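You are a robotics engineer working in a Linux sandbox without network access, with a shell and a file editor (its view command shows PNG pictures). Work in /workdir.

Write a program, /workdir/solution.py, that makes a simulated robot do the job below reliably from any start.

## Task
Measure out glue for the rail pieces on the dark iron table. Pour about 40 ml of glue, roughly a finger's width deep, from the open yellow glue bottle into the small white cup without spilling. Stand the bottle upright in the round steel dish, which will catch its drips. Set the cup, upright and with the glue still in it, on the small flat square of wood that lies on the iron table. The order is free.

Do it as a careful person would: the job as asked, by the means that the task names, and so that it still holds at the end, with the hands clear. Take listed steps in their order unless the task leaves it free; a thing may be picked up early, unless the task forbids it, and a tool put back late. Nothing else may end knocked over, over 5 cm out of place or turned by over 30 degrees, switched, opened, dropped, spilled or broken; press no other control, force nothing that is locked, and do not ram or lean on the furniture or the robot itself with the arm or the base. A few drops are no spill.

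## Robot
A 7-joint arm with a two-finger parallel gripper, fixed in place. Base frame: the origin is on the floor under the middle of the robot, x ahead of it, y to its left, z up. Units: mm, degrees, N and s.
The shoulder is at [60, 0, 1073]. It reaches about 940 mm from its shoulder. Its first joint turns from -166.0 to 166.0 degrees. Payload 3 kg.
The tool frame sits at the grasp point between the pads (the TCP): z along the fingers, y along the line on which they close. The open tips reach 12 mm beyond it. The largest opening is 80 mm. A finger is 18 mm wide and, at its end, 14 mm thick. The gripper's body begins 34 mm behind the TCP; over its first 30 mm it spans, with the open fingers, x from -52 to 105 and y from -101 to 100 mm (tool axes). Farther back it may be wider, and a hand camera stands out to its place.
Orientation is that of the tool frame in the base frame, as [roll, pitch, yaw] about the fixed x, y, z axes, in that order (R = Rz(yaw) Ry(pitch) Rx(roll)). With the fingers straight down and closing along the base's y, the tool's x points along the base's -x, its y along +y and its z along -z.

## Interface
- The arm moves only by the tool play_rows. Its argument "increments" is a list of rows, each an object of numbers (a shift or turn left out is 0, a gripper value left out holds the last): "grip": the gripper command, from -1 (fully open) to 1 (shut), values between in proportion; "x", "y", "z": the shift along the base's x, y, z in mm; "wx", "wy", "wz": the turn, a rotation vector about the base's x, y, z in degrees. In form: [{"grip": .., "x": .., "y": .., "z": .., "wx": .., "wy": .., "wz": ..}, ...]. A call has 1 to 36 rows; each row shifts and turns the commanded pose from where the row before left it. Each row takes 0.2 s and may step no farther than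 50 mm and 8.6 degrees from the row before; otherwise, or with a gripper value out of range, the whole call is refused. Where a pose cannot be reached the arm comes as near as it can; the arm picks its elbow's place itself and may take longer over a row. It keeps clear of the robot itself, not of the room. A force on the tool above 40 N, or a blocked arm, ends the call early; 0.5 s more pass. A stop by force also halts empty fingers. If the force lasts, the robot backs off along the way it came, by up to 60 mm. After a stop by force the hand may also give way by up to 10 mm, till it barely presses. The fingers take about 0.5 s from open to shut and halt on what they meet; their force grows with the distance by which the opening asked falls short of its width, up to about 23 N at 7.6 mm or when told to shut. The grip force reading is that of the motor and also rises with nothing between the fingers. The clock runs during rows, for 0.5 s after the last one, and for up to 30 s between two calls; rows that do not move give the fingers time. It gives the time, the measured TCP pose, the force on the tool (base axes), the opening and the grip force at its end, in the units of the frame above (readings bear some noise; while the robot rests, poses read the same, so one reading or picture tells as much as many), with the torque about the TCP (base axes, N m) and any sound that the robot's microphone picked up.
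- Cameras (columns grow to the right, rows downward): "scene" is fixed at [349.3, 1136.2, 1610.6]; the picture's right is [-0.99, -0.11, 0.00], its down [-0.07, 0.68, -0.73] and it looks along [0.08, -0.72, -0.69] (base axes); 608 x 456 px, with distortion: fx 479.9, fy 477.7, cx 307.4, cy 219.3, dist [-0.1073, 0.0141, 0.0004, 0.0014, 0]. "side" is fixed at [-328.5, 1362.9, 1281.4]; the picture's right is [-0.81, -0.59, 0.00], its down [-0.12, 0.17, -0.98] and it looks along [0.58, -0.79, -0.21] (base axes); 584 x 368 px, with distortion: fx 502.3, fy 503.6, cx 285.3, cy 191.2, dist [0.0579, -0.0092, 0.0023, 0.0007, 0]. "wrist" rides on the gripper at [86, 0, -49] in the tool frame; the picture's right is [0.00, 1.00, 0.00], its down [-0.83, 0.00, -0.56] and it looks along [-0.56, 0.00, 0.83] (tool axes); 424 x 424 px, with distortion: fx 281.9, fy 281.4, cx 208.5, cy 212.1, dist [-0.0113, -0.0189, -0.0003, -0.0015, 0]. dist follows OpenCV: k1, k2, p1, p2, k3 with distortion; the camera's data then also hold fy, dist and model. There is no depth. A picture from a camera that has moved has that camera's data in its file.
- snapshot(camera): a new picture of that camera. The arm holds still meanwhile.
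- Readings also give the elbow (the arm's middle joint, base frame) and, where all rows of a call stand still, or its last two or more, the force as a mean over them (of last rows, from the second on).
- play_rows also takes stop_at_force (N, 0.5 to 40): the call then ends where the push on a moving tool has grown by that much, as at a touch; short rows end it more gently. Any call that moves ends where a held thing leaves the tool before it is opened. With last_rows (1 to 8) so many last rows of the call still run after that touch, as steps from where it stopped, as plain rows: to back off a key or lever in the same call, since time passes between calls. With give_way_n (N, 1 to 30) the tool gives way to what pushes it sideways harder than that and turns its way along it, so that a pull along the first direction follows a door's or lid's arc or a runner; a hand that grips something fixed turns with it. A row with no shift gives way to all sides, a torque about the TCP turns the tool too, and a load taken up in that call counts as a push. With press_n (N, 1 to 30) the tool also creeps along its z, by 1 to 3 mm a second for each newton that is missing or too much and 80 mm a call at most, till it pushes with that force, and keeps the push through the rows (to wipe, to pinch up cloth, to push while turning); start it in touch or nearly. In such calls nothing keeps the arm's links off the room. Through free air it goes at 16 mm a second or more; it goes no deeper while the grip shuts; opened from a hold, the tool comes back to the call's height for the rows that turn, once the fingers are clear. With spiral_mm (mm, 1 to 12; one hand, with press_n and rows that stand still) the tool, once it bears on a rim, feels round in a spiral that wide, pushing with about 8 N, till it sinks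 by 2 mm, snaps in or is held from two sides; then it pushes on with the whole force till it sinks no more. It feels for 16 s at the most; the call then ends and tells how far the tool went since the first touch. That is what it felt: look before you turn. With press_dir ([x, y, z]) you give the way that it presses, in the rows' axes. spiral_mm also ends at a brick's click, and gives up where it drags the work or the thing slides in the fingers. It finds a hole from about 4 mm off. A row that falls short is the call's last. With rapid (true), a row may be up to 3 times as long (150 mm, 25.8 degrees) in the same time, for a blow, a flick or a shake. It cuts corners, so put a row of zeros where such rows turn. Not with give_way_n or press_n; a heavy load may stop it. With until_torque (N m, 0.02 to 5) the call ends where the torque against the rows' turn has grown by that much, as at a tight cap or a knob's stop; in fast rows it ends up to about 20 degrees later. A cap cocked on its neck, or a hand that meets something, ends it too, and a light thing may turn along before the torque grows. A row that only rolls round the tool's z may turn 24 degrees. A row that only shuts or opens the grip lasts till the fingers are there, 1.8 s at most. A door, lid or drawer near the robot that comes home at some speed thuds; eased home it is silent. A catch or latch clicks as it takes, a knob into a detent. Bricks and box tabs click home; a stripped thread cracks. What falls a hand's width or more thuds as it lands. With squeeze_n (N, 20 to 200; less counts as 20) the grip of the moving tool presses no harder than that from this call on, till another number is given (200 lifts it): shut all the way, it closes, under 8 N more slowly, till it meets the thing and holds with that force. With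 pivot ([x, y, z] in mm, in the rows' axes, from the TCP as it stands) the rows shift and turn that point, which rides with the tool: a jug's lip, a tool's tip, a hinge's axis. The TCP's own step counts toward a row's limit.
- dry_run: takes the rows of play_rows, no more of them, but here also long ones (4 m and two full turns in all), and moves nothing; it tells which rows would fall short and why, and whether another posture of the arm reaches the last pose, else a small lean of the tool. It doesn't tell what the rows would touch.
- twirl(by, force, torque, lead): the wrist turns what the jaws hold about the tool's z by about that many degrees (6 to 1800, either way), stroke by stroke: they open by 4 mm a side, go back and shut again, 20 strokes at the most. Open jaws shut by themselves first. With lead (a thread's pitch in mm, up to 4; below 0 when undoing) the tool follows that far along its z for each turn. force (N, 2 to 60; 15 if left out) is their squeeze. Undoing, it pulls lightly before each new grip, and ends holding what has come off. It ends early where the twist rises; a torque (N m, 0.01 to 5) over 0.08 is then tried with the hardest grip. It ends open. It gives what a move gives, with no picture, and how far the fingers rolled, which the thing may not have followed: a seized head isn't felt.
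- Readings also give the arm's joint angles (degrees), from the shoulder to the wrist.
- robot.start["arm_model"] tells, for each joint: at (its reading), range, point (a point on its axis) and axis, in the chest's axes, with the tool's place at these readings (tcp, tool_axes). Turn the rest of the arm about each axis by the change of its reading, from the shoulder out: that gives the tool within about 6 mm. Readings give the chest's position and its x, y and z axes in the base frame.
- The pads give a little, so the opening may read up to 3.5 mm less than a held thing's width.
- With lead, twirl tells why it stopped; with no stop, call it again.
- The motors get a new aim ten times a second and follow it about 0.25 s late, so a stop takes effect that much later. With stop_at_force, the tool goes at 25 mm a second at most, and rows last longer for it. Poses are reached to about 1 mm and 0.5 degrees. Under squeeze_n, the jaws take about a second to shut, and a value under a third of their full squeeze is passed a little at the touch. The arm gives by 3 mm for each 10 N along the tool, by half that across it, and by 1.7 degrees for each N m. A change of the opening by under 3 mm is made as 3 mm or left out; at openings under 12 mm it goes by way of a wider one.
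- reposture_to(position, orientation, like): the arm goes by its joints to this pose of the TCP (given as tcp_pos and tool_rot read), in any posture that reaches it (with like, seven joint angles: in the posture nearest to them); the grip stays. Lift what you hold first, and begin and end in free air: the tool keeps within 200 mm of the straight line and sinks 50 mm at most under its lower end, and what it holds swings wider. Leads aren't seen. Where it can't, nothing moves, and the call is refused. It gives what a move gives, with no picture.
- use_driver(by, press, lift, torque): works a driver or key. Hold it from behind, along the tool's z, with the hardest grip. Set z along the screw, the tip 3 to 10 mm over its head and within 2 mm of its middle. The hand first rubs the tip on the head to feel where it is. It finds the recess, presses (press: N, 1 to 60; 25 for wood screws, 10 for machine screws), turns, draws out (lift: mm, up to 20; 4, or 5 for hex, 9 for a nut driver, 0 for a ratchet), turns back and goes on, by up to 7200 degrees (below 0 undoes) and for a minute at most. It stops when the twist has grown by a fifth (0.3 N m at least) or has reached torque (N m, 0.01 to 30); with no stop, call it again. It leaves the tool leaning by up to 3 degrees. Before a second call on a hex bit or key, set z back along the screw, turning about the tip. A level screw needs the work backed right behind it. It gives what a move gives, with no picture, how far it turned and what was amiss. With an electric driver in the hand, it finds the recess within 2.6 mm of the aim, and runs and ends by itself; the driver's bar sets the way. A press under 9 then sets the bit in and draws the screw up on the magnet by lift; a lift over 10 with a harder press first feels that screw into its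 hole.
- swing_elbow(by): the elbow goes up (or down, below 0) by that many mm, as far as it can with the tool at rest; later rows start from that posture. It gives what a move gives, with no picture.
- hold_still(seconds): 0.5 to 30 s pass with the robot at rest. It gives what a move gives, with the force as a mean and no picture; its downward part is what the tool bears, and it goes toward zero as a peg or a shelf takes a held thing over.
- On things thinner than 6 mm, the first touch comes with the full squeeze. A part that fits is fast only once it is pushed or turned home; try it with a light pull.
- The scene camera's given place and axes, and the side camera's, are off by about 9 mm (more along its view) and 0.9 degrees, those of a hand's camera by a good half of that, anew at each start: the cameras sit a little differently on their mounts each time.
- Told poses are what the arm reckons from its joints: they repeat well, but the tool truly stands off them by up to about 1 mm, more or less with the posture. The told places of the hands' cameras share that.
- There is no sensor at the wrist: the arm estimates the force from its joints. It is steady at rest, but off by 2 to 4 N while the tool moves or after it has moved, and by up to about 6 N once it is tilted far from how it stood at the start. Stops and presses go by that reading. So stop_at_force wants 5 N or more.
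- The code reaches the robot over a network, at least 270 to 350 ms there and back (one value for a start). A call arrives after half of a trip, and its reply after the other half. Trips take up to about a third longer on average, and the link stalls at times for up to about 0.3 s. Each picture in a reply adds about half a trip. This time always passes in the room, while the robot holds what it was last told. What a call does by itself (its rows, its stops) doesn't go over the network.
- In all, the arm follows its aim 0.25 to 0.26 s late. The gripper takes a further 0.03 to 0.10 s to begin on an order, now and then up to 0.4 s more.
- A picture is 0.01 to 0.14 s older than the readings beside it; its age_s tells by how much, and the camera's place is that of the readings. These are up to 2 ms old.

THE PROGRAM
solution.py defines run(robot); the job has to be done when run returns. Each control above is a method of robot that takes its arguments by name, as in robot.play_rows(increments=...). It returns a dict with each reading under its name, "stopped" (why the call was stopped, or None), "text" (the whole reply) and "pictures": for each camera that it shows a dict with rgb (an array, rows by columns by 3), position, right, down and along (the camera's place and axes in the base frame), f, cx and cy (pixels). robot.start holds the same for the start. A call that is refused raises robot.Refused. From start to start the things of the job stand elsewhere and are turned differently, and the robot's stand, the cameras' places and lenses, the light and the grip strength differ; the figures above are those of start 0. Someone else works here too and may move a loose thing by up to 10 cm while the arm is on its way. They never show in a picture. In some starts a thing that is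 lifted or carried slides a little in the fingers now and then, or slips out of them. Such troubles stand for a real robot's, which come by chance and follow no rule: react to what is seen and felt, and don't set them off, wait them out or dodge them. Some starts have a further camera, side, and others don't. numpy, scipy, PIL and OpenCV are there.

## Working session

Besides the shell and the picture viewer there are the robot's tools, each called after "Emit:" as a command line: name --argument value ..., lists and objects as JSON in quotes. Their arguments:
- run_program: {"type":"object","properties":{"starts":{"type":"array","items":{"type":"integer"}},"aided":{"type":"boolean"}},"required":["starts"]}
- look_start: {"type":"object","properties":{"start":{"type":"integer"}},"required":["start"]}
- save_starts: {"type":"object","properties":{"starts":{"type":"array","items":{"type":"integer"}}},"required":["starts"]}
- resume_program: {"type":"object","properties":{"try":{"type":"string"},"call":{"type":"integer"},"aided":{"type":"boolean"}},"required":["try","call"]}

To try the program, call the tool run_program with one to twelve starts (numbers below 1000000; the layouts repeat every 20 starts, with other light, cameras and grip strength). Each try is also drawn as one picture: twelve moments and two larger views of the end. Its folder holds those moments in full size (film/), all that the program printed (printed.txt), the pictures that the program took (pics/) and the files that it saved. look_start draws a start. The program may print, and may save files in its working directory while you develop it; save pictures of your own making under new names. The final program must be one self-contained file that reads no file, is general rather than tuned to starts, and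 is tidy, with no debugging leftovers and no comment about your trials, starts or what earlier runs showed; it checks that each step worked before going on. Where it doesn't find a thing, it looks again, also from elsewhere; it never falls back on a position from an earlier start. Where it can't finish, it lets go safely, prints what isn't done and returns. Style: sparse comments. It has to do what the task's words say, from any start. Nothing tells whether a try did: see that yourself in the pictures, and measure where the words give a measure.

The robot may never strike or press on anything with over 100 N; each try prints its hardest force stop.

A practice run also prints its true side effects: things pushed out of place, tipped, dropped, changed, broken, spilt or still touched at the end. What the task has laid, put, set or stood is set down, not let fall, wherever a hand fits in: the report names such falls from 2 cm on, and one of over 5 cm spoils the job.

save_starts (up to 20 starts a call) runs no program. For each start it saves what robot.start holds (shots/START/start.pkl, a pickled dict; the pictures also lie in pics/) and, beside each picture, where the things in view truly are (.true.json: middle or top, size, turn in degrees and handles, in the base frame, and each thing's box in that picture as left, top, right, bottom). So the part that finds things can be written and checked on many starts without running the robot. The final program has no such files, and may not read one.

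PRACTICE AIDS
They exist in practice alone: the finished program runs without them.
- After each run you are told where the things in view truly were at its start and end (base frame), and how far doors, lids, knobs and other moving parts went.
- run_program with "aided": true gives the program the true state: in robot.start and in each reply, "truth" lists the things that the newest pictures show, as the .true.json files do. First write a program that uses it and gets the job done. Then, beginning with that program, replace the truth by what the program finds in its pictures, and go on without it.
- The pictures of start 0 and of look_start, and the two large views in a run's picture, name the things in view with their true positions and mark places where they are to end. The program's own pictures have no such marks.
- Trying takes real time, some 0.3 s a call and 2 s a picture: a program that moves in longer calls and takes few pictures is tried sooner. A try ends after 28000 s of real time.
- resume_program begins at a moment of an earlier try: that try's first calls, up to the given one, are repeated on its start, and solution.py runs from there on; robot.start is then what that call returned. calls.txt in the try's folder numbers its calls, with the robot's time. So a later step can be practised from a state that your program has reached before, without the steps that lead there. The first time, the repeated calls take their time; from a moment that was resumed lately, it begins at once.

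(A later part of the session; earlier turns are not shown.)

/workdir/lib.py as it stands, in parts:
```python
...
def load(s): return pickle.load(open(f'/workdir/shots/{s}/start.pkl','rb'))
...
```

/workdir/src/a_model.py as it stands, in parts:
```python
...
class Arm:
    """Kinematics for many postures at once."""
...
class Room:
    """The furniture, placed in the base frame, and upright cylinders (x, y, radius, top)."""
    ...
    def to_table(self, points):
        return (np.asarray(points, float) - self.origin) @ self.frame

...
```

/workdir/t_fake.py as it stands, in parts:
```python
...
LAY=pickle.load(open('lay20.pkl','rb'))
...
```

```bash
cd /workdir && cat src/f_eyes.py
```

```text
class Thing(NamedTuple):
    outline: Callable
    profiles: tuple  # convex pieces, each as (radius, height) circles
    sure: float  # the rating from which it counts as found
    support: str = None
    balls: np.ndarray = None
    opening: float = 0.0
    widths: tuple = ()
    berth: float = 0.0  # the gap wanted round it while it is carried

    @property
    def radius(self):
        return max(radius for radius, _ in self.profiles[0])

    @property
    def height(self):
        return self.profiles[-1][-1][1]

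    def gripped(self, width):
        return self.widths[0] < width < self.widths[1]

    def solids(self, foot, axes=np.eye(3), margin=2.5):
        return [foot + np.concatenate([circle(radius + margin, height, 24) for radius, height in profile]) @ axes.T
                for profile in self.profiles]


THINGS = {
    "bottle": Thing(bottle_outline, (((BOTTLE_R, 0), (BOTTLE_R, SHOULDER_H), (NECK_R, NECK_H)),
                                     ((NECK_R, NECK_H), (NECK_R, BOTTLE_H))),
                    0.5, "dish", BOTTLE_BALLS, FULL_OPENING, (55, 68), 45),
    "cup": Thing(cup_outline, (((CUP_FOOT_R, 0), (CUP_R, CUP_H)),), 0.6, "wood", CUP_BALLS, CUP_OPENING, (1.5, 9), 22),
    "dish": Thing(dish_outline, (((DISH_R, 0), (DISH_R, DISH_H)),), 0.55),
    "wood": Thing(wood_outline, (((48.0, 0), (48.0, WOOD_H)),), 0.7),
    "jar": Thing(jar_outline, (((JAR_R, 0), (JAR_R, JAR_H)),), 0.3),
}
NEEDED = ("bottle", "cup", "dish", "wood")
SEATS = {"wood": (WOOD_H, 40.0), "dish": (DISH_FLOOR, 36.0)}  # how high and how wide a support carries a thing


def turned(name, places):
    turns = np.arange(0, 180, 15) if name == "wood" else [0]
    return np.c_[np.repeat(places, len(turns), 0), np.tile(turns, len(places))]


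class Eyes:
    """Takes pictures and keeps track of where the things stand."""

    def __init__(self, robot, move, arm):
        self.robot, self.move, self.arm = robot, move, arm
        self.room = self.mount = None
        self.scene_mount, self.at, self.last_at, self.false_alarms = np.zeros(6), {}, {}, 0
        pictures = robot.start["pictures"]
        self.first = [self.scene(pictures["scene"]), self.wrist(pictures["wrist"])]

    def hand(self):
        return carried(hand_balls(self.move.width), self.move.pose[:3], axes_of(self.move.pose))

    def in_hand(self, name, hold):
        tool = axes_of(self.move.pose)
        return THINGS[name].solids(self.move.pose[:3] + tool @ hold.foot, tool @ hold.axes) if name else []

    def snapshot(self, camera):
        return self.robot.snapshot(camera=camera)["pictures"][camera]

    def wrist(self, picture=None):
        view = View(picture or self.snapshot("wrist"))
        if self.mount is None:
            return view.without(ball_solids(self.hand()[-8:] + (0, 0, 0, 2)))
        return view.corrected(self.mount).without(ball_solids(self.hand()[-8:]))

    def scene(self, picture=None):
        view = View(picture or self.snapshot("scene"))
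        return view.corrected(self.scene_mount).without(ball_solids(np.r_[self.hand(), self.arm.balls(self.move.q)]))

    def scene_middle(self):
        scene = self.first[0]
        return scene.position + scene.axes[:, 2] * (TABLE - scene.position[2]) / scene.axes[2, 2]

    def camera_sag(self):
        """How much lower on the level hand the wrist camera sits than it is said to."""
        return self.mount[1] * CAMERA_ALONG[2] - self.mount[2] * CAMERA_ALONG[0]

    def find_room(self, views):
        self.room, score = find_room(self.first + views)
        return score > 0.25

    def cylinders(self, *left_out):
        if self.mount is None:
            return [(0, 0, 3000, TABLE + BOTTLE_H + 20)]
        return [(x, y, THINGS[name].radius + 1, z + THINGS[name].height)
                for name, (x, y, z) in {**self.last_at, **self.at}.items() if name not in left_out]

    def missing(self):
        return [name for name in NEEDED if name not in self.at]

    def seat(self, support):
        return self.at[support] + SEATS[support][0] * UP

    def stands_on(self, name, support):
        if name not in self.at or support not in self.at:
            return False
        offset = self.at[name] - self.seat(support)
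        return abs(offset[2]) < 5 and norm(offset) < {"wood": 12, "dish": 28}[support]

    def cup_lost_from_wood(self):
        return "cup" not in self.at and "cup" in self.last_at and self.last_at["cup"][2] > TABLE + 5

    def lose(self, name):
        if name in self.at:
            self.last_at[name] = self.at.pop(name)

    def guesses(self, name, places, held=None):
        """Ways for a thing to stand at those of these places on the table that have room for it."""
        thing, local = THINGS[name], self.room.to_table(places)
        places = places[(local[:, 0] > 0) & (local[:, 0] < 560) & (np.abs(local[:, 1]) > 80) & (local[:, 1] < 700)]
        for other in set(self.at) - {name, held, thing.support}:
            if THINGS[other].support != name:
                apart = norm(places[:, :2] - self.at[other][:2])
                places = places[apart > 0.8 * thing.radius + 0.6 * THINGS[other].radius]
        if thing.support in self.at:
            height, reach = SEATS[thing.support]
            off = norm(places - self.at[thing.support])
            places = np.r_[places[off > reach], places[off <= reach] + height * UP]
        return turned(name, places)

    def search(self, name, views, guesses, blurs=(8, 4, 2), least=0.45):
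        if not len(guesses):
            return None, -1.0
        guess, score = search(THINGS[name].outline, views, guesses, (1, 1, 0, 1.5 * (name == "wood")), blurs, least)
        return guess[:3], score

    def uncovered(self, name, views, held=None):
        """The views less what may hide this thing."""
        taller = [solid for other, place in self.at.items() for solid in THINGS[other].solids(place)
                  if other not in (held, "jar") and THINGS[other].height > THINGS[name].height]
        return [view.without(taller + self.room.overhead_bars()) for view in views]

    def find(self, name, views, guesses):
        """Tells whether a missing thing is found; far from where it last stood it must be plain to see."""
        place, score = self.search(name, self.uncovered(name, views), guesses)
        shift = norm(place - self.last_at[name]) if name in self.last_at and score > 0 else np.nan
        if score > THINGS[name].sure + 0.12 * (shift > 150):
            self.at[name] = place
            self.false_alarms += int(shift < 10)
        return name in self.at

    def seek(self, views):
        """Searches the whole table for what is missing."""
        places = self.room.to_base(grid(np.arange(10, 560, 10), np.arange(-400, 690, 10), [TABLE]))
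        for name in THINGS:
            if name not in self.at:
                self.find(name, views, self.guesses(name, places))
        if self.cup_lost_from_wood() and self.find("cup", views, turned("cup", places + WOOD_H * UP)):
            self.at["wood"] = self.at["cup"] - WOOD_H * UP  # they were moved together

    def study(self, views):
        self.mount = calibrate(views)
        views = [view.corrected(self.mount) for view in views]
        self.room = refine_room(self.room, views)
        self.seek(views)

    def align_scene(self):
        """Corrects the scene camera so that it sees the things where the wrist camera has found them."""
        scene, views = self.first[0], [self.first[0], self.scene()]
        near = grid(np.arange(-48, 49, 6), np.arange(-48, 49, 6), [0])
        middles = np.array([THINGS[name].height / 2 * UP for name in NEEDED])
        places = np.array([self.at[name] for name in NEEDED])
        seen = np.array([self.search(name, self.uncovered(name, views), turned(name, self.at[name] + near))[0]
                         for name in NEEDED])

        def directions(view, points):
            local = (points + middles - view.position) @ view.axes
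            return 1000 * local[:, :2] / local[:, 2:]

        def residuals(mount):
            error = directions(scene.corrected(mount), places) - directions(scene, seen)
            return np.r_[error.ravel(), mount / (6, 6, 9, 0.6, 0.6, 0.6)]

        rough = least_squares(residuals, np.zeros(6), loss="soft_l1", f_scale=2).x
        self.scene_mount = least_squares(residuals, rough, loss="cauchy", f_scale=2).x

    def sight(self, name, views):
        """How much of a thing's outline these views can show, where it is thought to be."""
        guesses = turned(name, self.at[name][None])
        return sum(np.isfinite(THINGS[name].outline(view, guesses, 3)).mean() for view in views)

    def follow(self, name, views, held):
        """The place of a thing that may have been moved; None if it is gone from there and not found nearby."""
        old, sure = self.at[name], THINGS[name].sure
        around = grid(np.arange(-120, 121, 10), np.arange(-120, 121, 10), [TABLE - old[2]])
        far, far_score = self.search(name, views, self.guesses(name, old + around, held))
        if self.sight(name, views) < 0.35 + 0.5 * self.false_alarms:
            return far if far_score > sure + 0.15 and norm(far - old) > 20 else old
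        place, score = self.search(name, views, turned(name, old[None]), (4, 2), 0.15)
        if far_score > max(sure, score + 0.15):
            place, score = far, far_score
        if score < 0.25:
            return None
        doubt = 8 if self.sight(name, views[:1]) > 0.35 else 20  # the scene camera alone is less exact
        return place if score > sure and norm(place - old) > doubt else old

    def review(self, target=None, held=None, hold=None):
        """Looks whether things still stand where they were, closest at the target. Returns their shifts."""
        views = [view.without(self.in_hand(held, hold)) for view in (self.wrist(), self.scene())]
        shifts = {}
        for name in [name for name in NEEDED if name in self.at and name != held]:
            if name == "wood" and (held == "bottle" and self.stands_on("cup", "wood") or self.cup_lost_from_wood()):
                continue
            old, clear = self.at[name], self.uncovered(name, views, held)
            place = self.follow(name, clear, held)
            if place is None:
                self.lose(name)
                continue
            self.at[name] = place
            if name == target and self.sight(name, clear[:1]) > 0.7:
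                place, score = self.search(name, clear[:1], turned(name, self.at[name][None]), (3, 1.5))
                if score > 0.35:
                    self.at[name] = place
            shifts[name] = norm(self.at[name] - old)
        return shifts

    def confirms(self, name):
        """Tells whether the cup or the bottle, now close to the fingers, is still in its place."""
        near = grid(np.arange(-5, 6), np.arange(-5, 6), [0], [0]) + np.r_[self.at[name], 0]
        outline, blur, least = (rim_outline, 1.5, 0.4) if name == "cup" else (bottle_outline, 3, 0.22)
        return rate(outline, self.uncovered(name, [self.wrist()]), near, blur, 0.25).max() > least

    def update_hold(self, hold, picture=None):
        """Follows the bottle's slide and swing between the pads. If it is not seen there, it has slid all the way."""
        if hold.dangling:
            return
        view, tool = View(picture or self.snapshot("wrist")).corrected(self.mount), axes_of(self.move.pose)
        view.position, view.axes = (view.position - self.move.pose[:3]) @ tool, tool.T @ view.axes
        guess, score = fit_held(view, hold)
        mouth, swing, axes = guess[:3], guess[3], swing_matrix(guess[3]) @ hold.axes
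        shift = norm(mouth - hold.point(BOTTLE_H * UP))
        if score - bare_flanks(view, mouth, axes) / 2 < (0.42 if shift < 8 else 0.5):
            hold.foot = hold.point((hold.height - SHOULDER_H - 2) * UP)
        elif score > 0.5 and (shift > 2.5 or abs(swing) > 3):
            hold.foot, hold.axes, hold.pitch = mouth - BOTTLE_H * axes[:, 2], axes, hold.pitch + swing

    def gauge(self, hold=None):
        """The ml of glue in the cup, or None if the cup's inside is not seen."""
        picture = self.snapshot("wrist")
        view = self.wrist(picture)
        if hold:
            self.update_hold(hold, picture)
            view = view.without(self.in_hand("bottle", hold))
        rough = self.search("cup", [view], turned("cup", self.at["cup"][None]), (4, 2), 0.3)[0]
        for guess in (self.at["cup"], rough):
            cup = fit_rim(view, guess)
            if cup is not None:
                self.at["cup"] = np.r_[cup[:2], guess[2]]
                return glue_volume(view, cup)
        return None


def resting_volume(gauge):
    """The ml of glue in the cup after a pour, from a few readings; None if there is none."""
    volumes = [volume for volume in (gauge() for _ in range(3)) if volume is not None]
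    return float(np.median(volumes)) + LEVEL_LAG if volumes else None
```

```bash
cd /workdir && cat src/g_job.py
```

```text
class Job:
    SAFE_HEIGHT = 1210.0
    STATIONS = ((270, 200, 135), (300, 150, 195), (300, 20, 250), (150, 300, 180), (420, 120, 150),
                (420, -100, 220), (300, 450, 130), (150, 0, 240))

    def __init__(self, robot):
        self.move, self.arm = Mover(robot), Arm(robot.start)
        self.eyes = Eyes(robot, self.move, self.arm)
        self.planner = self.held = self.hold = self.heading = self.lips = None
        self.vacated, self.crowded, self.regrips, self.grip_rise = [], False, 0, 0.0
        self.tilt, self.wet_tilt, self.poured, self.pours = 0.0, np.inf, 0.0, 0

    def obstacles(self, *left_out):
        return [MAST, *self.eyes.cylinders(self.held, *left_out)]

    def foot(self):
        return self.move.pose[:3] + axes_of(self.move.pose) @ self.hold.foot

    def load_balls(self):
        return np.r_[hand_balls(self.move.width), self.hold.balls]

    def swing_through(self, postures):
        """Goes by the joints, in short hops."""
        for q in between([self.move.q, *postures], [4] * len(postures)):
            pose = pose_of(*self.arm.forward(q)[:2])
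            try:
                self.move.reposture(pose, q)
            except Trouble:  # close to the robot's body a hop can be halted although it leads away
                self.move.reposture(pose, q)

    def ways_up(self):
        above = raised(self.move.pose, max(0, self.SAFE_HEIGHT - self.move.pose[2]))
        return np.array([above, backed(above, 60)])

    def reach(self, ways, cost, opening, target=None, wanted=25):
        """Takes the empty hand to the start of the best of these approaches and returns that approach."""
        cost = cost + self.planner.hand_cost(ways, hand_balls(opening), self.obstacles(target), wanted)
        ranked = np.argsort(cost)[:np.isfinite(cost).sum()]
        for first in range(0, min(len(ranked), 400), 40):
            some = ranked[first:first + 40]
            way = self.reach_any(ways[some], cost[some], opening)
            if way is not None:
                return way
        raise Blocked(f"there is no clear way to the {target or 'next viewpoint'}")

    def reach_any(self, ways, cost, opening):
        move, planner, things = self.move, self.planner, self.obstacles()
        wide = max(opening, move.width)
        direct, corners, q = planner.routes(move.pose, move.q, ways[:, 0], wide, things)
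        direct += cost + planner.arm_cost(q, ways, things)[0] + 5 * move.cramped
        if direct.min() > cost.min() + 1:
            tops = raised(ways[:, 0], np.maximum(0, self.SAFE_HEIGHT - ways[:, 0, 2]))
            rising, ways_up, q = planner.routes(move.pose, move.q, self.ways_up(), wide, things)
            other, postures = planner.repostures(q[rising.argmin()], tops, ways, wide, things)
            other += cost + rising.min() + 0.7
            if other.min() < direct.min():
                with contextlib.suppress(Blocked):
                    move.go(ways_up[rising.argmin()], opening=opening)
                if move.pose[2] < self.SAFE_HEIGHT - 60:
                    raise Blocked("the hand does not get clear of the table")
                try:
                    move.reposture(tops[other.argmin()], postures[other.argmin()])
                except Blocked:
                    self.swing_through([postures[other.argmin()]])
                move.go(ways[other.argmin(), 0])
                return ways[other.argmin()]
        if not np.isfinite(direct.min()):
            return None
        move.go(corners[direct.argmin()], opening=opening)
        return ways[direct.argmin()]

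    def visit(self, poses, cost=0.0):
        """Goes to the best of these poses in free air, if any can be reached."""
        try:
            self.reach(poses[:, None], cost, FULL_OPENING, wanted=60)
        except Blocked:
            return False
        return True

    def view_table(self, stations):
        """Wrist pictures of the table, each station being a point on it and a heading, in its frame."""
        room, views = self.planner.room, []
        for x, y, heading in stations:
            poses = camera_poses(room.to_base([x, y, TABLE]), (450, 390), room.yaw + heading + np.array([0, -25, 25]),
                                 (68, 80))
            if self.visit(poses, np.abs(poses[:, 3] - poses[0, 3]) / 80 + norm(poses - poses[0]) / 500):
                views.append(self.eyes.wrist())
        return views

    def survey(self):
        move, eyes, views = self.move, self.eyes, []
        if bearing(move.pose[:3] - self.arm.shoulder) > 85:
            with contextlib.suppress(Blocked):
                self.swing_through(ROUND_THE_MAST[0 if self.arm.behind_mast(move.q) else -1:])
        ahead = bearing(eyes.scene_middle() - self.arm.shoulder)
        side = np.sign(wrap(bearing(move.pose[:3] - self.arm.shoulder) - ahead)) or 1
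        for turn in side * np.array([22, -22, -60, 60]):
            x, y, _ = self.arm.shoulder + 400 * unit(min(min(ahead, 70) + turn, 92))  # short of the mast
            with contextlib.suppress(Blocked):
                move.go([x, y, 1290, 180 + ahead + 0.3 * turn, 0, 92])
            views.append(eyes.wrist())
            if len(views) > 1 and eyes.find_room(views):
                break
        else:
            raise Gone("the iron table was not found")
        self.planner = Planner(self.arm, eyes.room)
        eyes.study(views + self.view_table(self.STATIONS[:3]))
        self.planner = Planner(self.arm, eyes.room)
        self.grip_rise = max(0.0, eyes.camera_sag() - 2)  # the camera has to see over the bottle's mouth
        self.locate(self.STATIONS[::-1])
        eyes.align_scene()

    def locate(self, stations=STATIONS):
        """Looks from further places for whatever is missing."""
        if not self.eyes.missing():
            return
        self.visit(self.ways_up())
        views = []
        for station in stations:
            views += self.view_table([station])
            if len(views) > 1:
                self.eyes.seek(views[-3:])
            if not self.eyes.missing():
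                return
        raise Gone("could not find the " + " or the ".join(self.eyes.missing()))

    def settled(self, name):
        """Looks again and tells whether that thing, and all else, still stands where it was."""
        shifts = self.eyes.review(name, self.held, self.hold)
        if name not in shifts or self.eyes.missing() and not self.held:
            raise Trouble("lost sight of the " + " and the ".join(self.eyes.missing()))
        return shifts[name] < 6 and max(shifts.values()) < 15

    def close_in(self, name, way, wary):
        """Follows an approach, looking at each step, and grips. Backs out unless the thing is in the fingers."""
        move, eyes = self.move, self.eyes
        with contextlib.suppress(Trouble):
            for pose in way[1:]:
                move.go(pose, 18)
                if wary and not eyes.confirms(name):
                    break
            else:
                move.set_opening(0)
                if THINGS[name].gripped(move.width) and (not wary or eyes.confirms(name)):
                    return True
                move.set_opening(THINGS[name].opening)
        move.go(way[0], 18)
        return False

    def take(self, name):
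        move, at, failures = self.move, self.eyes.at, 0
        for _ in range(6):
            place = at[name]
            if name == "cup":
                way = self.reach(*cup_grips(place, self.crowded), CUP_OPENING, name)
            else:
                grips = bottle_grips(place, bearing(place - self.arm.shoulder), self.grip_rise)
                way = self.reach(*grips, FULL_OPENING, name, 16)
            if self.settled(name):
                way[:, :3] += at[name] - place
                if self.close_in(name, way, failures < 2):
                    break
                failures += self.settled(name)
        else:
            self.eyes.lose(name)
            raise Trouble(f"could not grip the {name}")
        self.held, self.hold = name, Hold(move.pose, at[name], THINGS[name])
        if at[name][2] < TABLE + 5:
            self.vacated.insert(0, at[name])
        lifts = np.tile(raised(move.pose, 12), (9, 1))
        lifts[1:, :3] += 6 * unit(np.arange(0, 360, 45.0))
        move.go(self.planner.freest(lifts, self.load_balls(), self.obstacles()), 12)
        self.check_hold()
        if self.needs_new_grip():
            self.set_back(at[name])
            self.take(name)

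    def needs_new_grip(self):
        """Tells whether the bottle has slid so far that its shoulder is close to the pads."""
        slid = self.hold.height > HIGHEST_GRIP and self.regrips < (8 if self.hold.dangling else 3)
        self.regrips += slid
        return slid

    def holding(self):
        return THINGS[self.held].gripped(self.move.width)

    def check_hold(self):
        if not self.holding():
            raise Trouble(f"the {self.held} left the fingers")
        if self.held == "bottle":
            self.eyes.update_hold(self.hold)

    def carry(self, corners):
        self.move.go(corners[:2], 18, 5)
        self.move.go(corners[[1, 1, 2, 3, 4]], 25, 5.5)
        self.check_hold()

    def hover(self, place, support=None):
        """Brings the held thing over a place, in a way that leaves room to set it down and withdraw."""
        move, planner, hold, things = self.move, self.planner, self.hold, self.obstacles()
        for step in (12.0, 3.0):
            headings = move.pose[3] + np.arange(-180, 180, step)
            downs = hold.pose_for(place, headings)
            overs = raised(downs, 50)
            leaving = between([downs, raised(downs, -hold.slide), *self.withdrawal(downs)], (1, 1, 3))
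            paths = np.concatenate([approaches(overs, downs), leaving], 1)
            cost, corners, q = planner.routes(move.pose, move.q, overs, move.width, things, hold)
            cost += planner.hand_cost(paths, hand_balls(THINGS[self.held].opening), things, 16)
            cost += planner.hand_cost(paths[:, :6], hold.balls, self.obstacles(support), 3, table=False)
            cost += planner.arm_cost(q, paths, things)[0]
            if np.isfinite(cost.min()):
                self.carry(corners[cost.argmin()])
                return headings[cost.argmin()]
        aside = planner.sidestep(move.pose, move.q, self.load_balls(), things) if self.crowded else None
        if aside is None:
            raise Blocked(f"there is no clear way for the {self.held} to the {support or 'table'}")
        move.go(aside, 12)
        self.vacated.insert(0, np.r_[self.foot()[:2], TABLE])
        return self.hover(place, support)

    def withdrawal(self, poses):
        if self.held == "cup":
            return [(poses + out_of_cup(poses)) / 2, out_of_cup(poses)]
        return [backed(poses, 16), backed(poses, 28, 85)]

    def lower(self, height):
        """Goes down by touch to this height of the TCP, and on by what it may be off. Tells whether it touched."""
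        move = self.move
        for force in (6, 9, 13):
            drops = np.arange(2, max(move.aim[2] - height + 8 + self.hold.slide, 3), 2)
            touched = not move.play([raised(move.aim, -drop) for drop in drops], stop_at_force=force)
            if not touched or move.pose[2] < height + 4 or not self.holding():
                break
        return touched

    def set_down(self, place, heading, support=None):
        """Lowers the held thing and lets go if it stands as it should. Tells whether it did."""
        move, down = self.move, self.hold.pose_for(place, heading)
        for height in (50, 32):
            move.go(raised(down, height), 18, 4)
            if support and not self.settled(support):
                return False
        stands = self.lower(down[2]) and move.pose[2] < down[2] + 17
        if not self.holding():
            raise Trouble(f"the {self.held} left the fingers")
        moved = support and self.eyes.review(support, self.held, self.hold).get(support, np.inf) > 9
        if stands and not moved:
            self.eyes.at[self.held] = place
            self.let_go()
            return True
        move.go(raised(down, 50), 18)
        if not moved or support in self.eyes.missing():
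            self.eyes.lose(support)
            raise Trouble(f"the {self.held} did not come to stand where it should")
        return False

    def set_back(self, place):
        self.lower(self.hold.pose_for(place, 0)[2])
        self.let_go()

    def let_go(self):
        self.move.set_opening(THINGS[self.held].opening)
        corners, self.held, self.hold = self.withdrawal(self.move.aim), None, None
        self.move.go(corners, 18)

    def put(self, name):
        support = THINGS[name].support
        if self.held != name:
            self.take(name)
        for _ in range(4):
            seat = self.eyes.seat(support)
            if self.set_down(seat, self.hover(seat, support), support):
                self.settled(name)
                return
        raise Trouble(f"the {support} does not stay in one place")

    def go_to_pour(self):
        move, planner, things, cup = self.move, self.planner, self.obstacles(), self.eyes.at["cup"]
        for step in (12.0, 4.0):
            headings = np.arange(0, 360, step)
            lips = pour_lips(planner.room, self.hold, cup, headings, things)
            arcs, fall = self.hold.pose_for(lips, headings[:, None], TILTS, LIP), lips[:, -5, 2] - cup[2] - CUP_H
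            cost, corners, q = planner.routes(move.pose, move.q, arcs[:, 0], move.width, things, self.hold)
            cost += planner.arm_cost(q, arcs, things)[0] + np.where(fall < 130, fall / 25, np.inf)
            if np.isfinite(cost.min()):
                self.heading, self.lips = headings[cost.argmin()], lips[cost.argmin()]
                return self.carry(corners[cost.argmin()])
        raise Blocked("there is no room to pour")

    def tipped(self, tilts):
        lips = np.stack([np.interp(tilts, TILTS, column) for column in self.lips.T], -1)
        return self.hold.pose_for(lips, self.heading, tilts, LIP)

    def tip_to(self, tilt, rate=4.0, first=()):
        """Tips the bottle with its lip over the cup, about rate degrees a row, by way of the tilts in first."""
        offset = self.move.aim - self.tipped(self.tilt)
        offset[3] = wrap(offset[3])
        tilts = np.r_[self.tilt, first]
        count = int(max(abs(tilt - tilts[-1]) / rate, norm(offset) / 6) + 1)
        tilts = np.r_[tilts[:-1], np.linspace(tilts[-1], tilt, count + 1)]
        try:
            if not self.move.play((self.tipped(tilts) + offset * np.linspace(1, 0, len(tilts))[:, None])[1:]):
                raise Trouble(f"tipping was stopped: {self.move.reply['stopped']}")
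        finally:
            self.tilt = self.move.aim[5] - self.hold.pitch

    def gauge(self):
        """Measures the glue in the cup and keeps the bottle's lip aimed at the cup."""
        cup = self.eyes.at["cup"]
        volume = self.eyes.gauge(self.hold)
        self.lips = self.lips + self.eyes.at["cup"] - cup
        self.tilt = self.move.aim[5] - self.hold.pitch
        if self.hold.dangling:
            raise Trouble("the bottle has slid in the fingers")
        return volume

    def pour(self):
        if self.held != "bottle":
            self.take("bottle")
        for _ in range(4):
            self.go_to_pour()
            if self.needs_new_grip():
                return self.put_aside()
            if self.settled("cup"):
                break
        else:
            raise Trouble("the cup does not stay in one place")
        self.tip_to(DRY_TILT)
        self.poured = max(self.poured, self.gauge() or 0)
        while self.short_of_glue():
            if np.isfinite(self.wet_tilt):
                self.tip_to(self.wet_tilt - 2, 3)
            self.trickle()
            self.pours += 1
            self.move.wait(3)
            self.poured = resting_volume(self.gauge) or self.poured
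        self.tip_to(0)

    def trickle(self):
        """Tips the bottle further, step by step, until enough glue is on its way, and then back.

        The level in the cup can lag behind, so a running bottle is also reckoned to add some glue at each step.
        """
        before, blind = self.poured, 0
        while self.tilt < TILTS[-1]:
            volume = self.gauge()
            blind = blind + 1 if volume is None and self.tilt > DRY_TILT + 10 else 0
            if blind > 2:
                self.eyes.lose("cup")
                self.grip_rise += 5
                raise Trouble("cannot see into the cup")
            if volume is not None:
                self.poured = max(before, volume, 0.6 * self.poured + 0.4 * volume)
            step, gain = np.interp(self.tilt, *POUR_STEPS), np.interp(self.poured, *STEP_ML)
            if self.poured > before + 4 or self.tilt > self.wet_tilt:
                self.wet_tilt = self.tilt
                share = max(0, (WANTED_ML - AFTER_FLOW_ML - self.poured) / gain)
                if share < 1:
                    self.poured += share * gain + AFTER_FLOW_ML
                    rows = np.arange(1, share * STEP_ROWS)
                    return self.tip_to(self.tilt - 10, first=self.tilt + step * rows / STEP_ROWS)
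                self.poured += gain
            self.tip_to(self.tilt + step * (not blind))
        self.tip_to(self.tilt - 10)

    def short_of_glue(self):
        return self.poured < WANTED_ML - 6 and self.pours < 4

    def inspect(self, name, distance, turns=np.arange(-90, 91, 30)):
        """Looks at a thing from close by."""
        middle = self.eyes.at[name] + THINGS[name].height / 2 * UP
        poses = camera_poses(middle, (distance, distance + 60), self.move.pose[3] + turns, (34, 46, 60))
        self.visit(poses, poses[:, 5] / 30)
        self.settled(name)

    def undone(self):
        eyes = self.eyes
        checks = (("the cup is not on the wood", self.held != "cup" and eyes.stands_on("cup", "wood")),
                  (f"the cup holds {self.poured:.0f} ml of glue", -6 <= self.poured - WANTED_ML <= 10),
                  ("the bottle is not in the dish", self.held != "bottle" and eyes.stands_on("bottle", "dish")))
        return [text for text, done in checks if not done]

    def next_step(self):
        bottle_away = self.held != "bottle" and self.eyes.stands_on("bottle", "dish")
        if self.held == "cup" or not self.eyes.stands_on("cup", "wood"):
            bottle_first = self.held == "bottle" or self.crowded and not self.held and not bottle_away
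            return lambda: self.put("bottle" if bottle_first else "cup")
        if self.short_of_glue():
            return self.pour
        return None if bottle_away else lambda: self.put("bottle")

    def check_result(self):
        """Tells whether a last look from close by leaves nothing to do."""
        self.inspect("bottle", 300)
        volumes = []
        for turns in (np.arange(-90, 91, 30), np.array([-90, -60, 60, 90])):
            self.inspect("cup", 210, turns)
            volume = resting_volume(self.eyes.gauge)
            if volume is not None:
                volumes.append(volume)
                if abs(volume - self.poured) < 7:
                    break
        if len(volumes) == 2:  # it takes two views to overrule what was measured while pouring
            self.poured = float(np.median([self.poured, *volumes]))
        return self.next_step() is None

    def lose_held(self):
        """Notes that the held thing will have to be looked for, under the hand."""
        self.eyes.at[self.held] = np.r_[self.foot()[:2], TABLE]
        self.eyes.lose(self.held)

    def recover(self, keep_holding):
        """Rights the bottle and, unless the next step can go on with what is held, frees the hand."""
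        if not self.held:
            ways_out = np.array([backed(self.move.pose, *way) for way in ((10, 10), (0, 40), (45, 25), (30, 90))])
            with contextlib.suppress(Blocked):
                self.move.go(self.planner.freest(ways_out, hand_balls(self.move.width), self.obstacles()), 12)
        elif not self.holding():
            self.lose_held()
            if self.move.width > NECK_R and self.tilt < 1:  # the fingers have caught the bottle's neck
                self.lower(TABLE + NECK_H + 10)
            self.tilt = 0.0
            self.let_go()
        else:
            if self.tilt > 1:
                if self.hold.dangling:  # its foot may hang beside the cup
                    self.lips = raised(self.lips, 80)
                    self.move.go(raised(self.move.aim, 80))
                self.tip_to(0)
            if not keep_holding:
                self.put_aside()

    def put_aside(self):
        """Stands the bottle in the dish, or else sets the held thing on a spot that is known to be free."""
        spots = [(place, None) for place in self.vacated]
        if self.held == "bottle" and "dish" in self.eyes.at:
            spots.insert(0, (self.eyes.seat("dish"), "dish"))
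        for place, support in spots:
            with contextlib.suppress(Blocked):
                if self.set_down(place, self.hover(place, support), support):
                    return
        if norm(self.foot() - self.eyes.at[self.held]) > 20:
            raise Blocked(f"there is nowhere to put the {self.held}")
        self.set_back(self.eyes.at[self.held])

    def work(self):
        setback = None
        for _ in range(18):
            try:
                if self.eyes.mount is None:
                    self.survey()
                elif setback or self.eyes.missing():
                    self.recover(keep_holding=not isinstance(setback, Blocked) and not self.eyes.missing())
                self.locate()
                step, setback = self.next_step(), None
                if step:
                    step()
                elif self.check_result():
                    return
            except Gone:
                raise
            except Trouble as trouble:
                print(f"Trying again: {trouble}.")
                self.crowded |= isinstance(trouble, Blocked)
                setback = trouble
        raise Trouble("too many things went wrong")

    def leave(self):
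        """Ends with the hand empty and clear of everything."""
        with contextlib.suppress(Trouble):
            if self.held:
                self.recover(keep_holding=False)
        with contextlib.suppress(Trouble):
            if self.held:
                self.lose_held()
                self.set_back(TABLE * UP)
        with contextlib.suppress(Trouble):
            if self.planner:
                self.visit(self.ways_up())


def run(robot):
    job = Job(robot)
    try:
        job.work()
    except Trouble as trouble:
        print(f"Giving up: {trouble}.")
        job.leave()
    undone = job.undone()
    print("Not done: " + "; ".join(undone) + "." if undone else f"Done, with about {job.poured:.0f} ml in the cup.")
```

```bash
cd /workdir && cat t_fake9.py && cat fake.py && cat t_fake.py && cat z_log.py && cat dev.py
```

```text
from t_fake import *
def one9(a):
    k,p=a;room=Room(*LAY[k][0]);at=dict(LAY[k][1]);t=time.time()
    at['cup']=room.to_base([*p,TABLE])
    u,L=dry(k,room,at);u=[x for x in u if 'ml' not in x or ' 0 ml' in x]
    return f'{k} {np.round(p)} {"FAIL" if u else "ok"} {len(L)} {round(time.time()-t)}s {sorted(set(l[14:] for l in L))}'
if __name__=='__main__':
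    with Pool(2) as P:
        for r in P.imap(one9,[(12,p) for p in ((440,158),(400,160),(460,165),(420,175),(440,185),(390,190),(350,200),(350,240),(380,225),(440,135),(400,120))]+[(5,(457,196)),(14,(423,217))]): print(r,flush=True)
from dev import *
from lib import load
import time,traceback
LAY=pickle.load(open('lay.pkl','rb'))
NM={'bottle':B,'cup':C,'dish':D,'wood':Wd}
def layout(s,rng=None):
    o,yaw,T=LAY[s]
    if abs(yaw+45)<5:o,yaw=(372,-80),-45
    elif abs(yaw)<5 and o[0]<340:o,yaw=(320,256),0
    room=Room(o,yaw);at={n:np.r_[T[k]['centre'][:2],TABLE] for n,k in NM.items()};at['jar']=room.to_base([460,319,TABLE])
    def ok(n,p,m=0):
        r=THINGS[n].radius*(.75 if n=='wood' else 1);l=room.to_table(p)
        if l[0]<r*.8: return False
        for box in FURNITURE[1:]:
            if box[2,0]<TABLE+THINGS[n].height and norm(np.maximum(0,np.maximum(box[:2,0]-l[:2],l[:2]-box[:2,1])))<r+m: return False
        return all(norm(p-q)>r+THINGS[k].radius*(.75 if k=='wood' else 1)+m for k,q in at.items() if k!=n)
    for n in NM:
        for d in np.arange(0,40,2):
            c=[p for p in at[n]+d*unit(np.arange(0,360,30.)) if ok(n,p,1)]
            if c: at[n]=c[0];break
    if rng is not None:
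        n=rng.choice(list(NM))
        for _ in range(200):
            p=at[n]+rng.uniform(40,100)*unit(rng.uniform(0,360))
            if ok(n,p,5): at[n]=p;break
        print('  moved',n,room.to_table(at[n])[:2],end=' ')
    return room,at
class Fake:
    class Refused(Exception):pass
    def __init__(s,d):
        s.start=d;s.arm=Arm(d);s.q=np.array(d['joint angles'],float);s.t=0;s.w=80;s.job=None
        p,R=s.arm.forward(s.q)[:2];s.p,s.R=np.array(d['tcp_pos']),Rotation.from_euler('xyz',d['tool_rot'],degrees=True).as_matrix();s.floor=None
    def reply(s,stop=None):
        p,R=s.arm.forward(s.q)[:2]
        return {'stopped':stop,'width':s.w,'joint angles':s.q,'tcp_pos':p,'tool_rot':Rotation.from_matrix(R).as_euler('xyz',degrees=True),'time_s':s.t}
    def play_rows(s,increments,stop_at_force=None):
        assert 1<=len(increments)<=36
        for k,r in enumerate(increments):
            d=np.array([r.get(k,0) for k in 'xyz']);w=np.array([r.get('w'+k,0) for k in 'xyz']);assert norm(d)<50 and norm(w)<8.6,(d,w)
            if 'grip' in r: s.w=(1-r['grip'])*40 or (4 if s.w<50 else 62)
            s.p=s.p+d;s.R=Rotation.from_rotvec(w,degrees=True).as_matrix()@s.R;s.t+=.2
            s.q=s.arm.solve(s.q[None],pose_of(s.p,s.R)[None],4)[0][0]
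            if stop_at_force and k==len(increments)-3: return s.reply('touch')
        s.t+=.85
        return s.reply()
    def hold_still(s,seconds): s.t+=seconds;return s.reply()
    def reposture_to(s,position,orientation,like):
        s.p=np.array(position);s.R=Rotation.from_euler('xyz',orientation,degrees=True).as_matrix();s.q=np.array(like);s.t+=4;print('R',end='');return s.reply()
class FE(Eyes):
    def wrist(s,p=None): return None
    def find_room(s,v): s.room=s.T[0];return True
    def study(s,v): s.mount=np.zeros(6);s.at.update(s.T[1]);s.vol=0;print('v',len(v),end=' ')
    def review(s,*a): return {n:0 for n in NM}
    def align_scene(s): pass
    def confirms(s,n): return True
    def update_hold(s,h): pass
    def gauge(s,hold=None):
        if hold and s.move.pose[5]-hold.pitch>80: s.vol+=2.5*(s.vol<40)
        return s.vol
import dev
dev.Eyes=FE
def trial(s,rng=None):
    print(s,end=' ');FE.T=layout(s,rng);r=Fake(load(s));j=Job(r);t=time.time()
    for n in ('take','pour','put'):
        def w(f,n=n):
            def g(*a): print(n[:2]+''.join(x[0] for x in a),end=' ');return f(*a)
            return g
        setattr(j,n,w(getattr(j,n)))
    rec=j.recover
    def rc(t):
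        if 'short' in str(t): print([f.name for f in traceback.extract_tb(t.__traceback__) if f.name not in 'g step work go'],j.move.q,j.move.pose-j.move.aim)
        rec(t)
    
    try: j.work();print(j.undone(),end='')
    except Trouble as e: print('GAVE UP',e,end='')
    print(f' t={r.t:.0f} cpu={time.time()-t:.0f};',flush=True);return j
if __name__=='__main__':
    for s in eval(sys.argv[1]): trial(s%20,np.random.default_rng(s) if s>=20 else None)
"""kinematic dry run of the whole job with perfect eyes"""
from dev import *
from lib import load
import time,io
class Fake:
    class Refused(Exception): pass
    def __init__(s,st):
        s.start=st;s.arm=Arm(st);s.q=np.array(st['joint angles'],float);s.p=np.array(st['tcp_pos'],float);s.R=Rotation.from_euler('xyz',st['tool_rot'],degrees=True);s.w=80;s.job=None
    def rep(s,stop=None,miss=0):
        return {'width':s.w,'joint angles':s.q,'tcp_pos':s.p+[0,0,miss],'tool_rot':s.R.as_euler('xyz',degrees=True),'stopped':stop}
    def play_rows(s,increments,stop_at_force=None):
        miss=0
        if stop_at_force: increments=increments[:max(0,len(increments)-4)]
        for r in increments:
            p=s.p+[r.get(k,0) for k in 'xyz'];R=Rotation.from_rotvec([r.get(k,0) for k in('wx','wy','wz')],degrees=True)*s.R
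            q,m=s.arm.solve(s.q[None],pose_of(p,R.as_matrix())[None],5)
            if m[0]>6 or q[0,3]<24: return {**s.rep(),'out of reach':1}
            s.q,s.p,s.R=q[0],p,R
            if 'grip' in r: s.w=40*(1-r['grip']) or (62 if s.R.as_matrix()[2,2]>-.4 else 5)
        return s.rep('touch' if stop_at_force else None)
    def reposture_to(s,position,orientation,like):
        s.p=np.array(position);s.R=Rotation.from_euler('xyz',orientation,degrees=True);s.q=np.array(like);return s.rep()
    def hold_still(s,seconds): return s.rep()
def dry(k,room,at):
    f=Fake(load(k));j=Job(f);E=j.eyes;E.room=room;E.at=dict(at);j.planner=Planner(j.arm,room)
    E.review=lambda *a:{n:0 for n in E.at};E.confirms=lambda n:True;E.update_hold=lambda *a:None
    st={'v':0}
    def g(hold=None):
        if hold and j.tilt>70: st['v']=max(st['v'],(j.tilt-70)*3.5)
        return st['v']
    E.gauge=g
    def survey():
        f.q=np.array([30,-25,0,125,0,80,30.]);t,R=j.arm.forward(f.q)[:2];f.p=t;f.R=Rotation.from_matrix(R);j.move.note(f.rep());j.move.aim=j.move.pose
        j.move.go([*(j.arm.shoulder + 400 * unit(room.yaw+20))[:2], 1290, 180 + room.yaw+10, 0, 92])
        E.mount=np.zeros(6);E.wrist=lambda:None;j.view_table(j.STATIONS[:3])
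    j.survey=survey;o=io.StringIO()
    with contextlib.redirect_stdout(o):
        try: j.work()
        except Trouble as t: print('GIVEUP')
    L=o.getvalue().splitlines()
    return j.undone(),L
def layouts():
    seen={}
    for n,L in logs('*'):
        k=int(n.split('start')[1])%20
        if k not in seen:
            e=next(e for e in L if len(e[5]['at'])>=4 and e[5]['room'] and 'take' in e[0]);seen[k]=(e[5]['room'],e[5]['at'])
    return seen
if not os.path.exists('lay20.pkl'): pickle.dump(layouts(),open('lay20.pkl','wb'))
LAY=pickle.load(open('lay20.pkl','rb'))
def one(a):
    k,name,p=a;room=Room(*LAY[k][0]);at=dict(LAY[k][1]);t=time.time()
    if name: at[name]=room.to_base([*p,TABLE])
    u,L=dry(k,room,at)
    return f'{k} {name} {np.round(p)} {"FAIL" if u else "ok"} {len(L)} {round(time.time()-t)}s {sorted(set(l[14:] for l in L))}'
from multiprocessing import Pool
if __name__=='__main__':
    for k in sorted(LAY): room=Room(*LAY[k][0]);print(k,room.origin,round(room.yaw),{n:room.to_table(p)[:2].round() for n,p in LAY[k][1].items()})
    with Pool(2) as P:
        for r in P.imap(one,[(14,'cup',(x,y)) for x in (420,447,475) for y in (135,147,160,172)]): print(r)

import pickle, contextlib, traceback
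NM={'bottle':'glue bottle','cup':'glue cup','dish':'steel parts dish','wood':'rail offcut'}
class Spy:
    """logs every call"""
    def __init__(s,robot):
        s.r=robot;s.start=robot.start;s.Refused=robot.Refused;s.log=[];s.T={};s.job=None;s.last=robot.start;s.upd(robot.start)
    def upd(s,r):
        for t in r.get('truth',[]):
            n=t['name'];held=s.job and s.job.held and NM[s.job.held]
            if n in s.T and n!=held and n!=getattr(s,'was',None) and norm(np.array(t['centre'])-s.T[n]['centre'])>3: print('   MOVED',n,s.T[n]['centre'],t['centre'],t['tilt'],s.last['time_s'])
            s.T[n]=t
        s.was=s.job and s.job.held and NM[s.job.held]
    def __getattr__(s,n):
        def f(**k):
            r=getattr(s.r,n)(**k)
            if n=='snapshot':
                s.upd(r);j=s.job;c=k['camera']
                tag='/'.join([f.name for f in traceback.extract_stack() if f.name in TAGS][-3:])
                s.log.append((tag,c,r['pictures'][c],{k:v for k,v in s.last.items() if k not in('pictures','truth','arm_model')},r.get('truth',[]),
                    dict(at=dict(j.eyes.at),held=j.held,hold=j.hold and {k:v for k,v in vars(j.hold).items() if k!='thing'},mount=j.eyes.mount,room=j.eyes.room and (j.eyes.room.origin,j.eyes.room.yaw),T=dict(s.T),tilt=j.tilt,sm=j.eyes.scene_mount)))
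            else:
                s.last=r
                if r['stopped']: print('   stop',r['time_s'],r['stopped'][:60],r['tcp_pos'],r['width'],r['contact_force'])
            return r
        return f
TAGS='close_in set_down survey locate take put pour trickle inspect check_result carry settled check_hold gauge recover put_aside'.split()
def traced(job):
    def tp(n):
        t=job.move.robot.T.get(NM.get(n))
        return t and np.r_[t['centre'][:2],t['foot_top_z'][0]]
    def errs(): return ' '.join(n[0]+(str((p-tp(n)).round()) if tp(n) is not None else str(p.round())) for n,p in job.eyes.at.items() if n!=job.held and n!='jar')
    for n in ('take','pour','put','hover','set_down','inspect','put_aside','set_back','trickle','leave'):
        def w(f,n=n):
            def g(*a): print(job.move.reply['time_s'],n,*[x for x in a if isinstance(x,str)],job.move.pose.round(),job.move.width,job.move.reply['grasp_force']);return f(*a)
            return g
        setattr(job,n,w(getattr(job,n)))
    E=job.eyes
    def after(n,show):
        f=getattr(E,n)
        def g(*a): r=f(*a);show(r,*a);return r
        setattr(E,n,g)
    after('seek',lambda r,v:print('   seek',len(v),errs(),'jar' in E.at))
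    after('review',lambda r,*a:print('   rev',{k[0]:round(float(v)) for k,v in r.items() if v>.5},errs()))
    after('gauge',lambda r,*a:print(f'   {job.move.reply['time_s']} {job.tilt:.1f} {-1 if r is None else r:.1f}'))
    after('confirms',lambda r,*a:print(f'   {job.move.reply['time_s']} {job.move.pose[2]-860:.1f} 1.0','' if r else 'NO'))
    old={}
    def hs(r,h,*a):
        if old.get('f') is not h.foot: print('   hold',h.foot,round(h.pitch,1))
        old['f']=h.foot
    after('update_hold',hs)
_run,_Job=run,Job
def run(robot):
    global Job
    np.set_printoptions(precision=1,suppress=True,linewidth=150);spy=Spy(robot)
    def Job(r):
        j=spy.job=_Job(r);traced(j);return j
    with open('out.txt','w') as f,contextlib.redirect_stdout(f):
        try: _run(spy)
        except Exception as x: print(traceback.format_exc());print('CRASH',repr(x)[:100])
    print(*[l[:100].strip() for l in open('out.txt') if l.startswith(('Try','Giv','Done','Not','CRASH'))][-4:],sep='\n',end='');pickle.dump(spy.log[:160],open('log.pkl','wb'))
import pickle,glob,json,sys,os
for f in sorted(glob.glob('/workdir/'+os.environ.get('SRC','src')+'/[a-y]*_*.py')):
    exec(compile(open(f).read(),f,'exec'))
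from lib import mont
np.set_printoptions(precision=1,suppress=True,linewidth=160)
B,C,D,Wd='glue bottle','glue cup','steel parts dish','rail offcut'
def tr(e,n):
    for t in e[4]:
        if t['name']==n: return t
def poly(im,v,pts,col,s=1,closed=True):
    p=v.project(pts)
    if np.abs(p).max()<5000: cv2.polylines(im,[np.int32(((p+.5)*s-.5)*16)],closed,col,1,cv2.LINE_AA,4)
def big(v,s): return cv2.resize(v.rgb[:,:,::-1],None,fx=s,fy=s,interpolation=cv2.INTER_CUBIC).copy()
NM={'bottle':B,'cup':C,'dish':D,'wood':Wd}
def logs(pat='008_*'):
    for f in sorted(glob.glob(f'/workdir/runs/{pat}/log.pkl')): yield f.split('/')[-2],pickle.load(open(f,'rb'))
def posof(e): return pose_of(e[3]['tcp_pos'],Rotation.from_euler('xyz',e[3]['tool_rot'],degrees=True).as_matrix())
def tplace(e,n):
    t=e[5]['T'][NM[n]];z=t['foot_top_z'][0]
    return np.r_[t['centre'][:2],min((TABLE,TABLE+WOOD_H,TABLE+DISH_FLOOR),key=lambda a:abs(a-z))]
def thold(e):
    t=tr(e,B);p=posof(e);ax=Rotation.from_euler('ZY',[p[3],t['tilt'] if p[5]>35 else 0],degrees=True).as_matrix()
    return np.array(t['centre'])-84*ax[:,2],ax
def survs(f='surv.pkl'):
    for n,d in pickle.load(open(f,'rb')).items():
        V=[]
        for a in d['V']: v=View.__new__(View);vars(v).update(a);V.append(v)
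        yield n,V,Room(*d['room']),d['T']
class M: pass
def setm(E,e): E.move.pose=posof(e);E.move.width=e[3]['width'];E.move.q=np.array(e[3]['joint angles'])
def eyes_for(n,L):
    from lib import load
    st=load(int(n.split('start')[1])%20);E=Eyes.__new__(Eyes);E.move=M();E.arm=Arm(st)
    setm(E,(0,0,0,st));E.mount=None;E.scene_mount=np.zeros(6);E.at={};E.last_at={};E.false_alarms=0;E.first=[E.scene(st['pictures']['scene'])]
    E.mount=L[-1][5]['mount'];E.room=Room(*L[-1][5]['room']);return E
def holdof(e):
    if not e[5]['hold']: return None
    h=Hold.__new__(Hold);vars(h).update(e[5]['hold']);return h
```

```bash
cd /workdir && cat > t_l.py <<'E'
from t_fake import *
for k in sorted(LAY):
    room=Room(*LAY[k][0]);a=Arm(load(k));print(k,'sh',room.to_table(a.shoulder).round(),round(room.yaw),{n:room.to_table(p)[:2].round().astype(int).tolist() for n,p in LAY[k][1].items()})
E
python t_l.py; grep -h "MOVED" runs/*/out.txt | awk '{print $2,$3}' | sort | uniq -c; ls runs | wc -l; cat runs/049_start3018/calls.txt | head -5
```

```text
0 sh [-258. -257. 1073.] 0 {'bottle': [457, 120], 'cup': [345, 119], 'dish': [99, 426], 'wood': [187, 119], 'jar': [462, 318]}
1 sh [-275. -164. 1073.] -45 {'bottle': [437, 120], 'cup': [300, 110], 'dish': [155, 312], 'wood': [55, 128], 'jar': [453, 319]}
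2 sh [-258. -255. 1073.] 0 {'bottle': [525, 117], 'cup': [315, 152], 'dish': [222, 339], 'wood': [124, 166], 'jar': [453, 319]}
3 sh [-277. -164. 1073.] -45 {'bottle': [469, 121], 'cup': [355, 113], 'dish': [106, 357], 'wood': [167, 125], 'jar': [453, 320]}
4 sh [-279. -165. 1073.] -45 {'bottle': [491, 95], 'cup': [286, 124], 'dish': [115, 377], 'wood': [51, 187], 'jar': [455, 320]}
5 sh [-279.  246. 1073.] 45 {'bottle': [508, 123], 'cup': [399, 205], 'dish': [112, 400], 'wood': [163, 136], 'jar': [450, 316]}
6 sh [-309. -258. 1073.] 0 {'bottle': [496, 119], 'cup': [57, 243], 'dish': [217, 295], 'wood': [102, 121], 'jar': [463, 321]}
7 sh [-308. -258. 1073.] 0 {'bottle': [442, -91], 'cup': [347, 117], 'dish': [181, 213], 'wood': [34, 315], 'jar': [461, 321]}
8 sh [-260. -257. 1073.] 0 {'bottle': [392, 119], 'cup': [259, 103], 'dish': [74, 316], 'wood': [107, 131], 'jar': [457, 321]}
9 sh [-256. -260. 1073.] 0 {'bottle': [494, 95], 'cup': [261, 165], 'dish': [106, 378], 'wood': [73, 210], 'jar': [461, 321]}
10 sh [-277. -164. 1073.] -45 {'bottle': [346, 112], 'cup': [194, 213], 'dish': [110, 382], 'wood': [36, 221], 'jar': [459, 320]}
11 sh [-280. -162. 1073.] -45 {'bottle': [450, 94], 'cup': [343, 137], 'dish': [130, 313], 'wood': [95, 104], 'jar': [458, 321]}
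12 sh [-260. -258. 1073.] 0 {'bottle': [251, 159], 'cup': [367, 165], 'dish': [113, 324], 'wood': [127, 129], 'jar': [453, 317]}
13 sh [-312. -205. 1073.] 0 {'bottle': [399, 101], 'cup': [219, 225], 'dish': [98, 399], 'wood': [74, 135], 'jar': [457, 319]}
14 sh [-257. -258. 1073.] 0 {'bottle': [445, -101], 'cup': [357, 180], 'dish': [179, 315], 'wood': [181, 114], 'jar': [462, 323]}
15 sh [-274. -164. 1073.] -45 {'bottle': [362, 116], 'cup': [224, 162], 'dish': [88, 371], 'wood': [35, 128], 'jar': [462, 321]}
16 sh [-279. -247. 1073.] 45 {'bottle': [460, 123], 'cup': [289, 108], 'dish': [163, 296], 'wood': [123, 117], 'jar': [460, 321]}
17 sh [-280. -164. 1073.] -45 {'bottle': [422, 110], 'cup': [283, 194], 'dish': [78, 365], 'wood': [127, 144], 'jar': [454, 317]}
18 sh [-275. -159. 1073.] -45 {'bottle': [448, 121], 'cup': [340, 172], 'dish': [140, 318], 'wood': [120, 130], 'jar': [456, 318]}
19 sh [-279. -161. 1073.] -45 {'bottle': [495, 108], 'cup': [304, 139], 'dish': [123, 336], 'wood': [46, 122], 'jar': [457, 320]}
      4 glue bottle
     41 glue cup
      1 rail offcut
170
1 2.3 s play_rows
2 2.8 s snapshot
3 5.7 s play_rows
4 6.0 s snapshot
5 16.6 s play_rows
```

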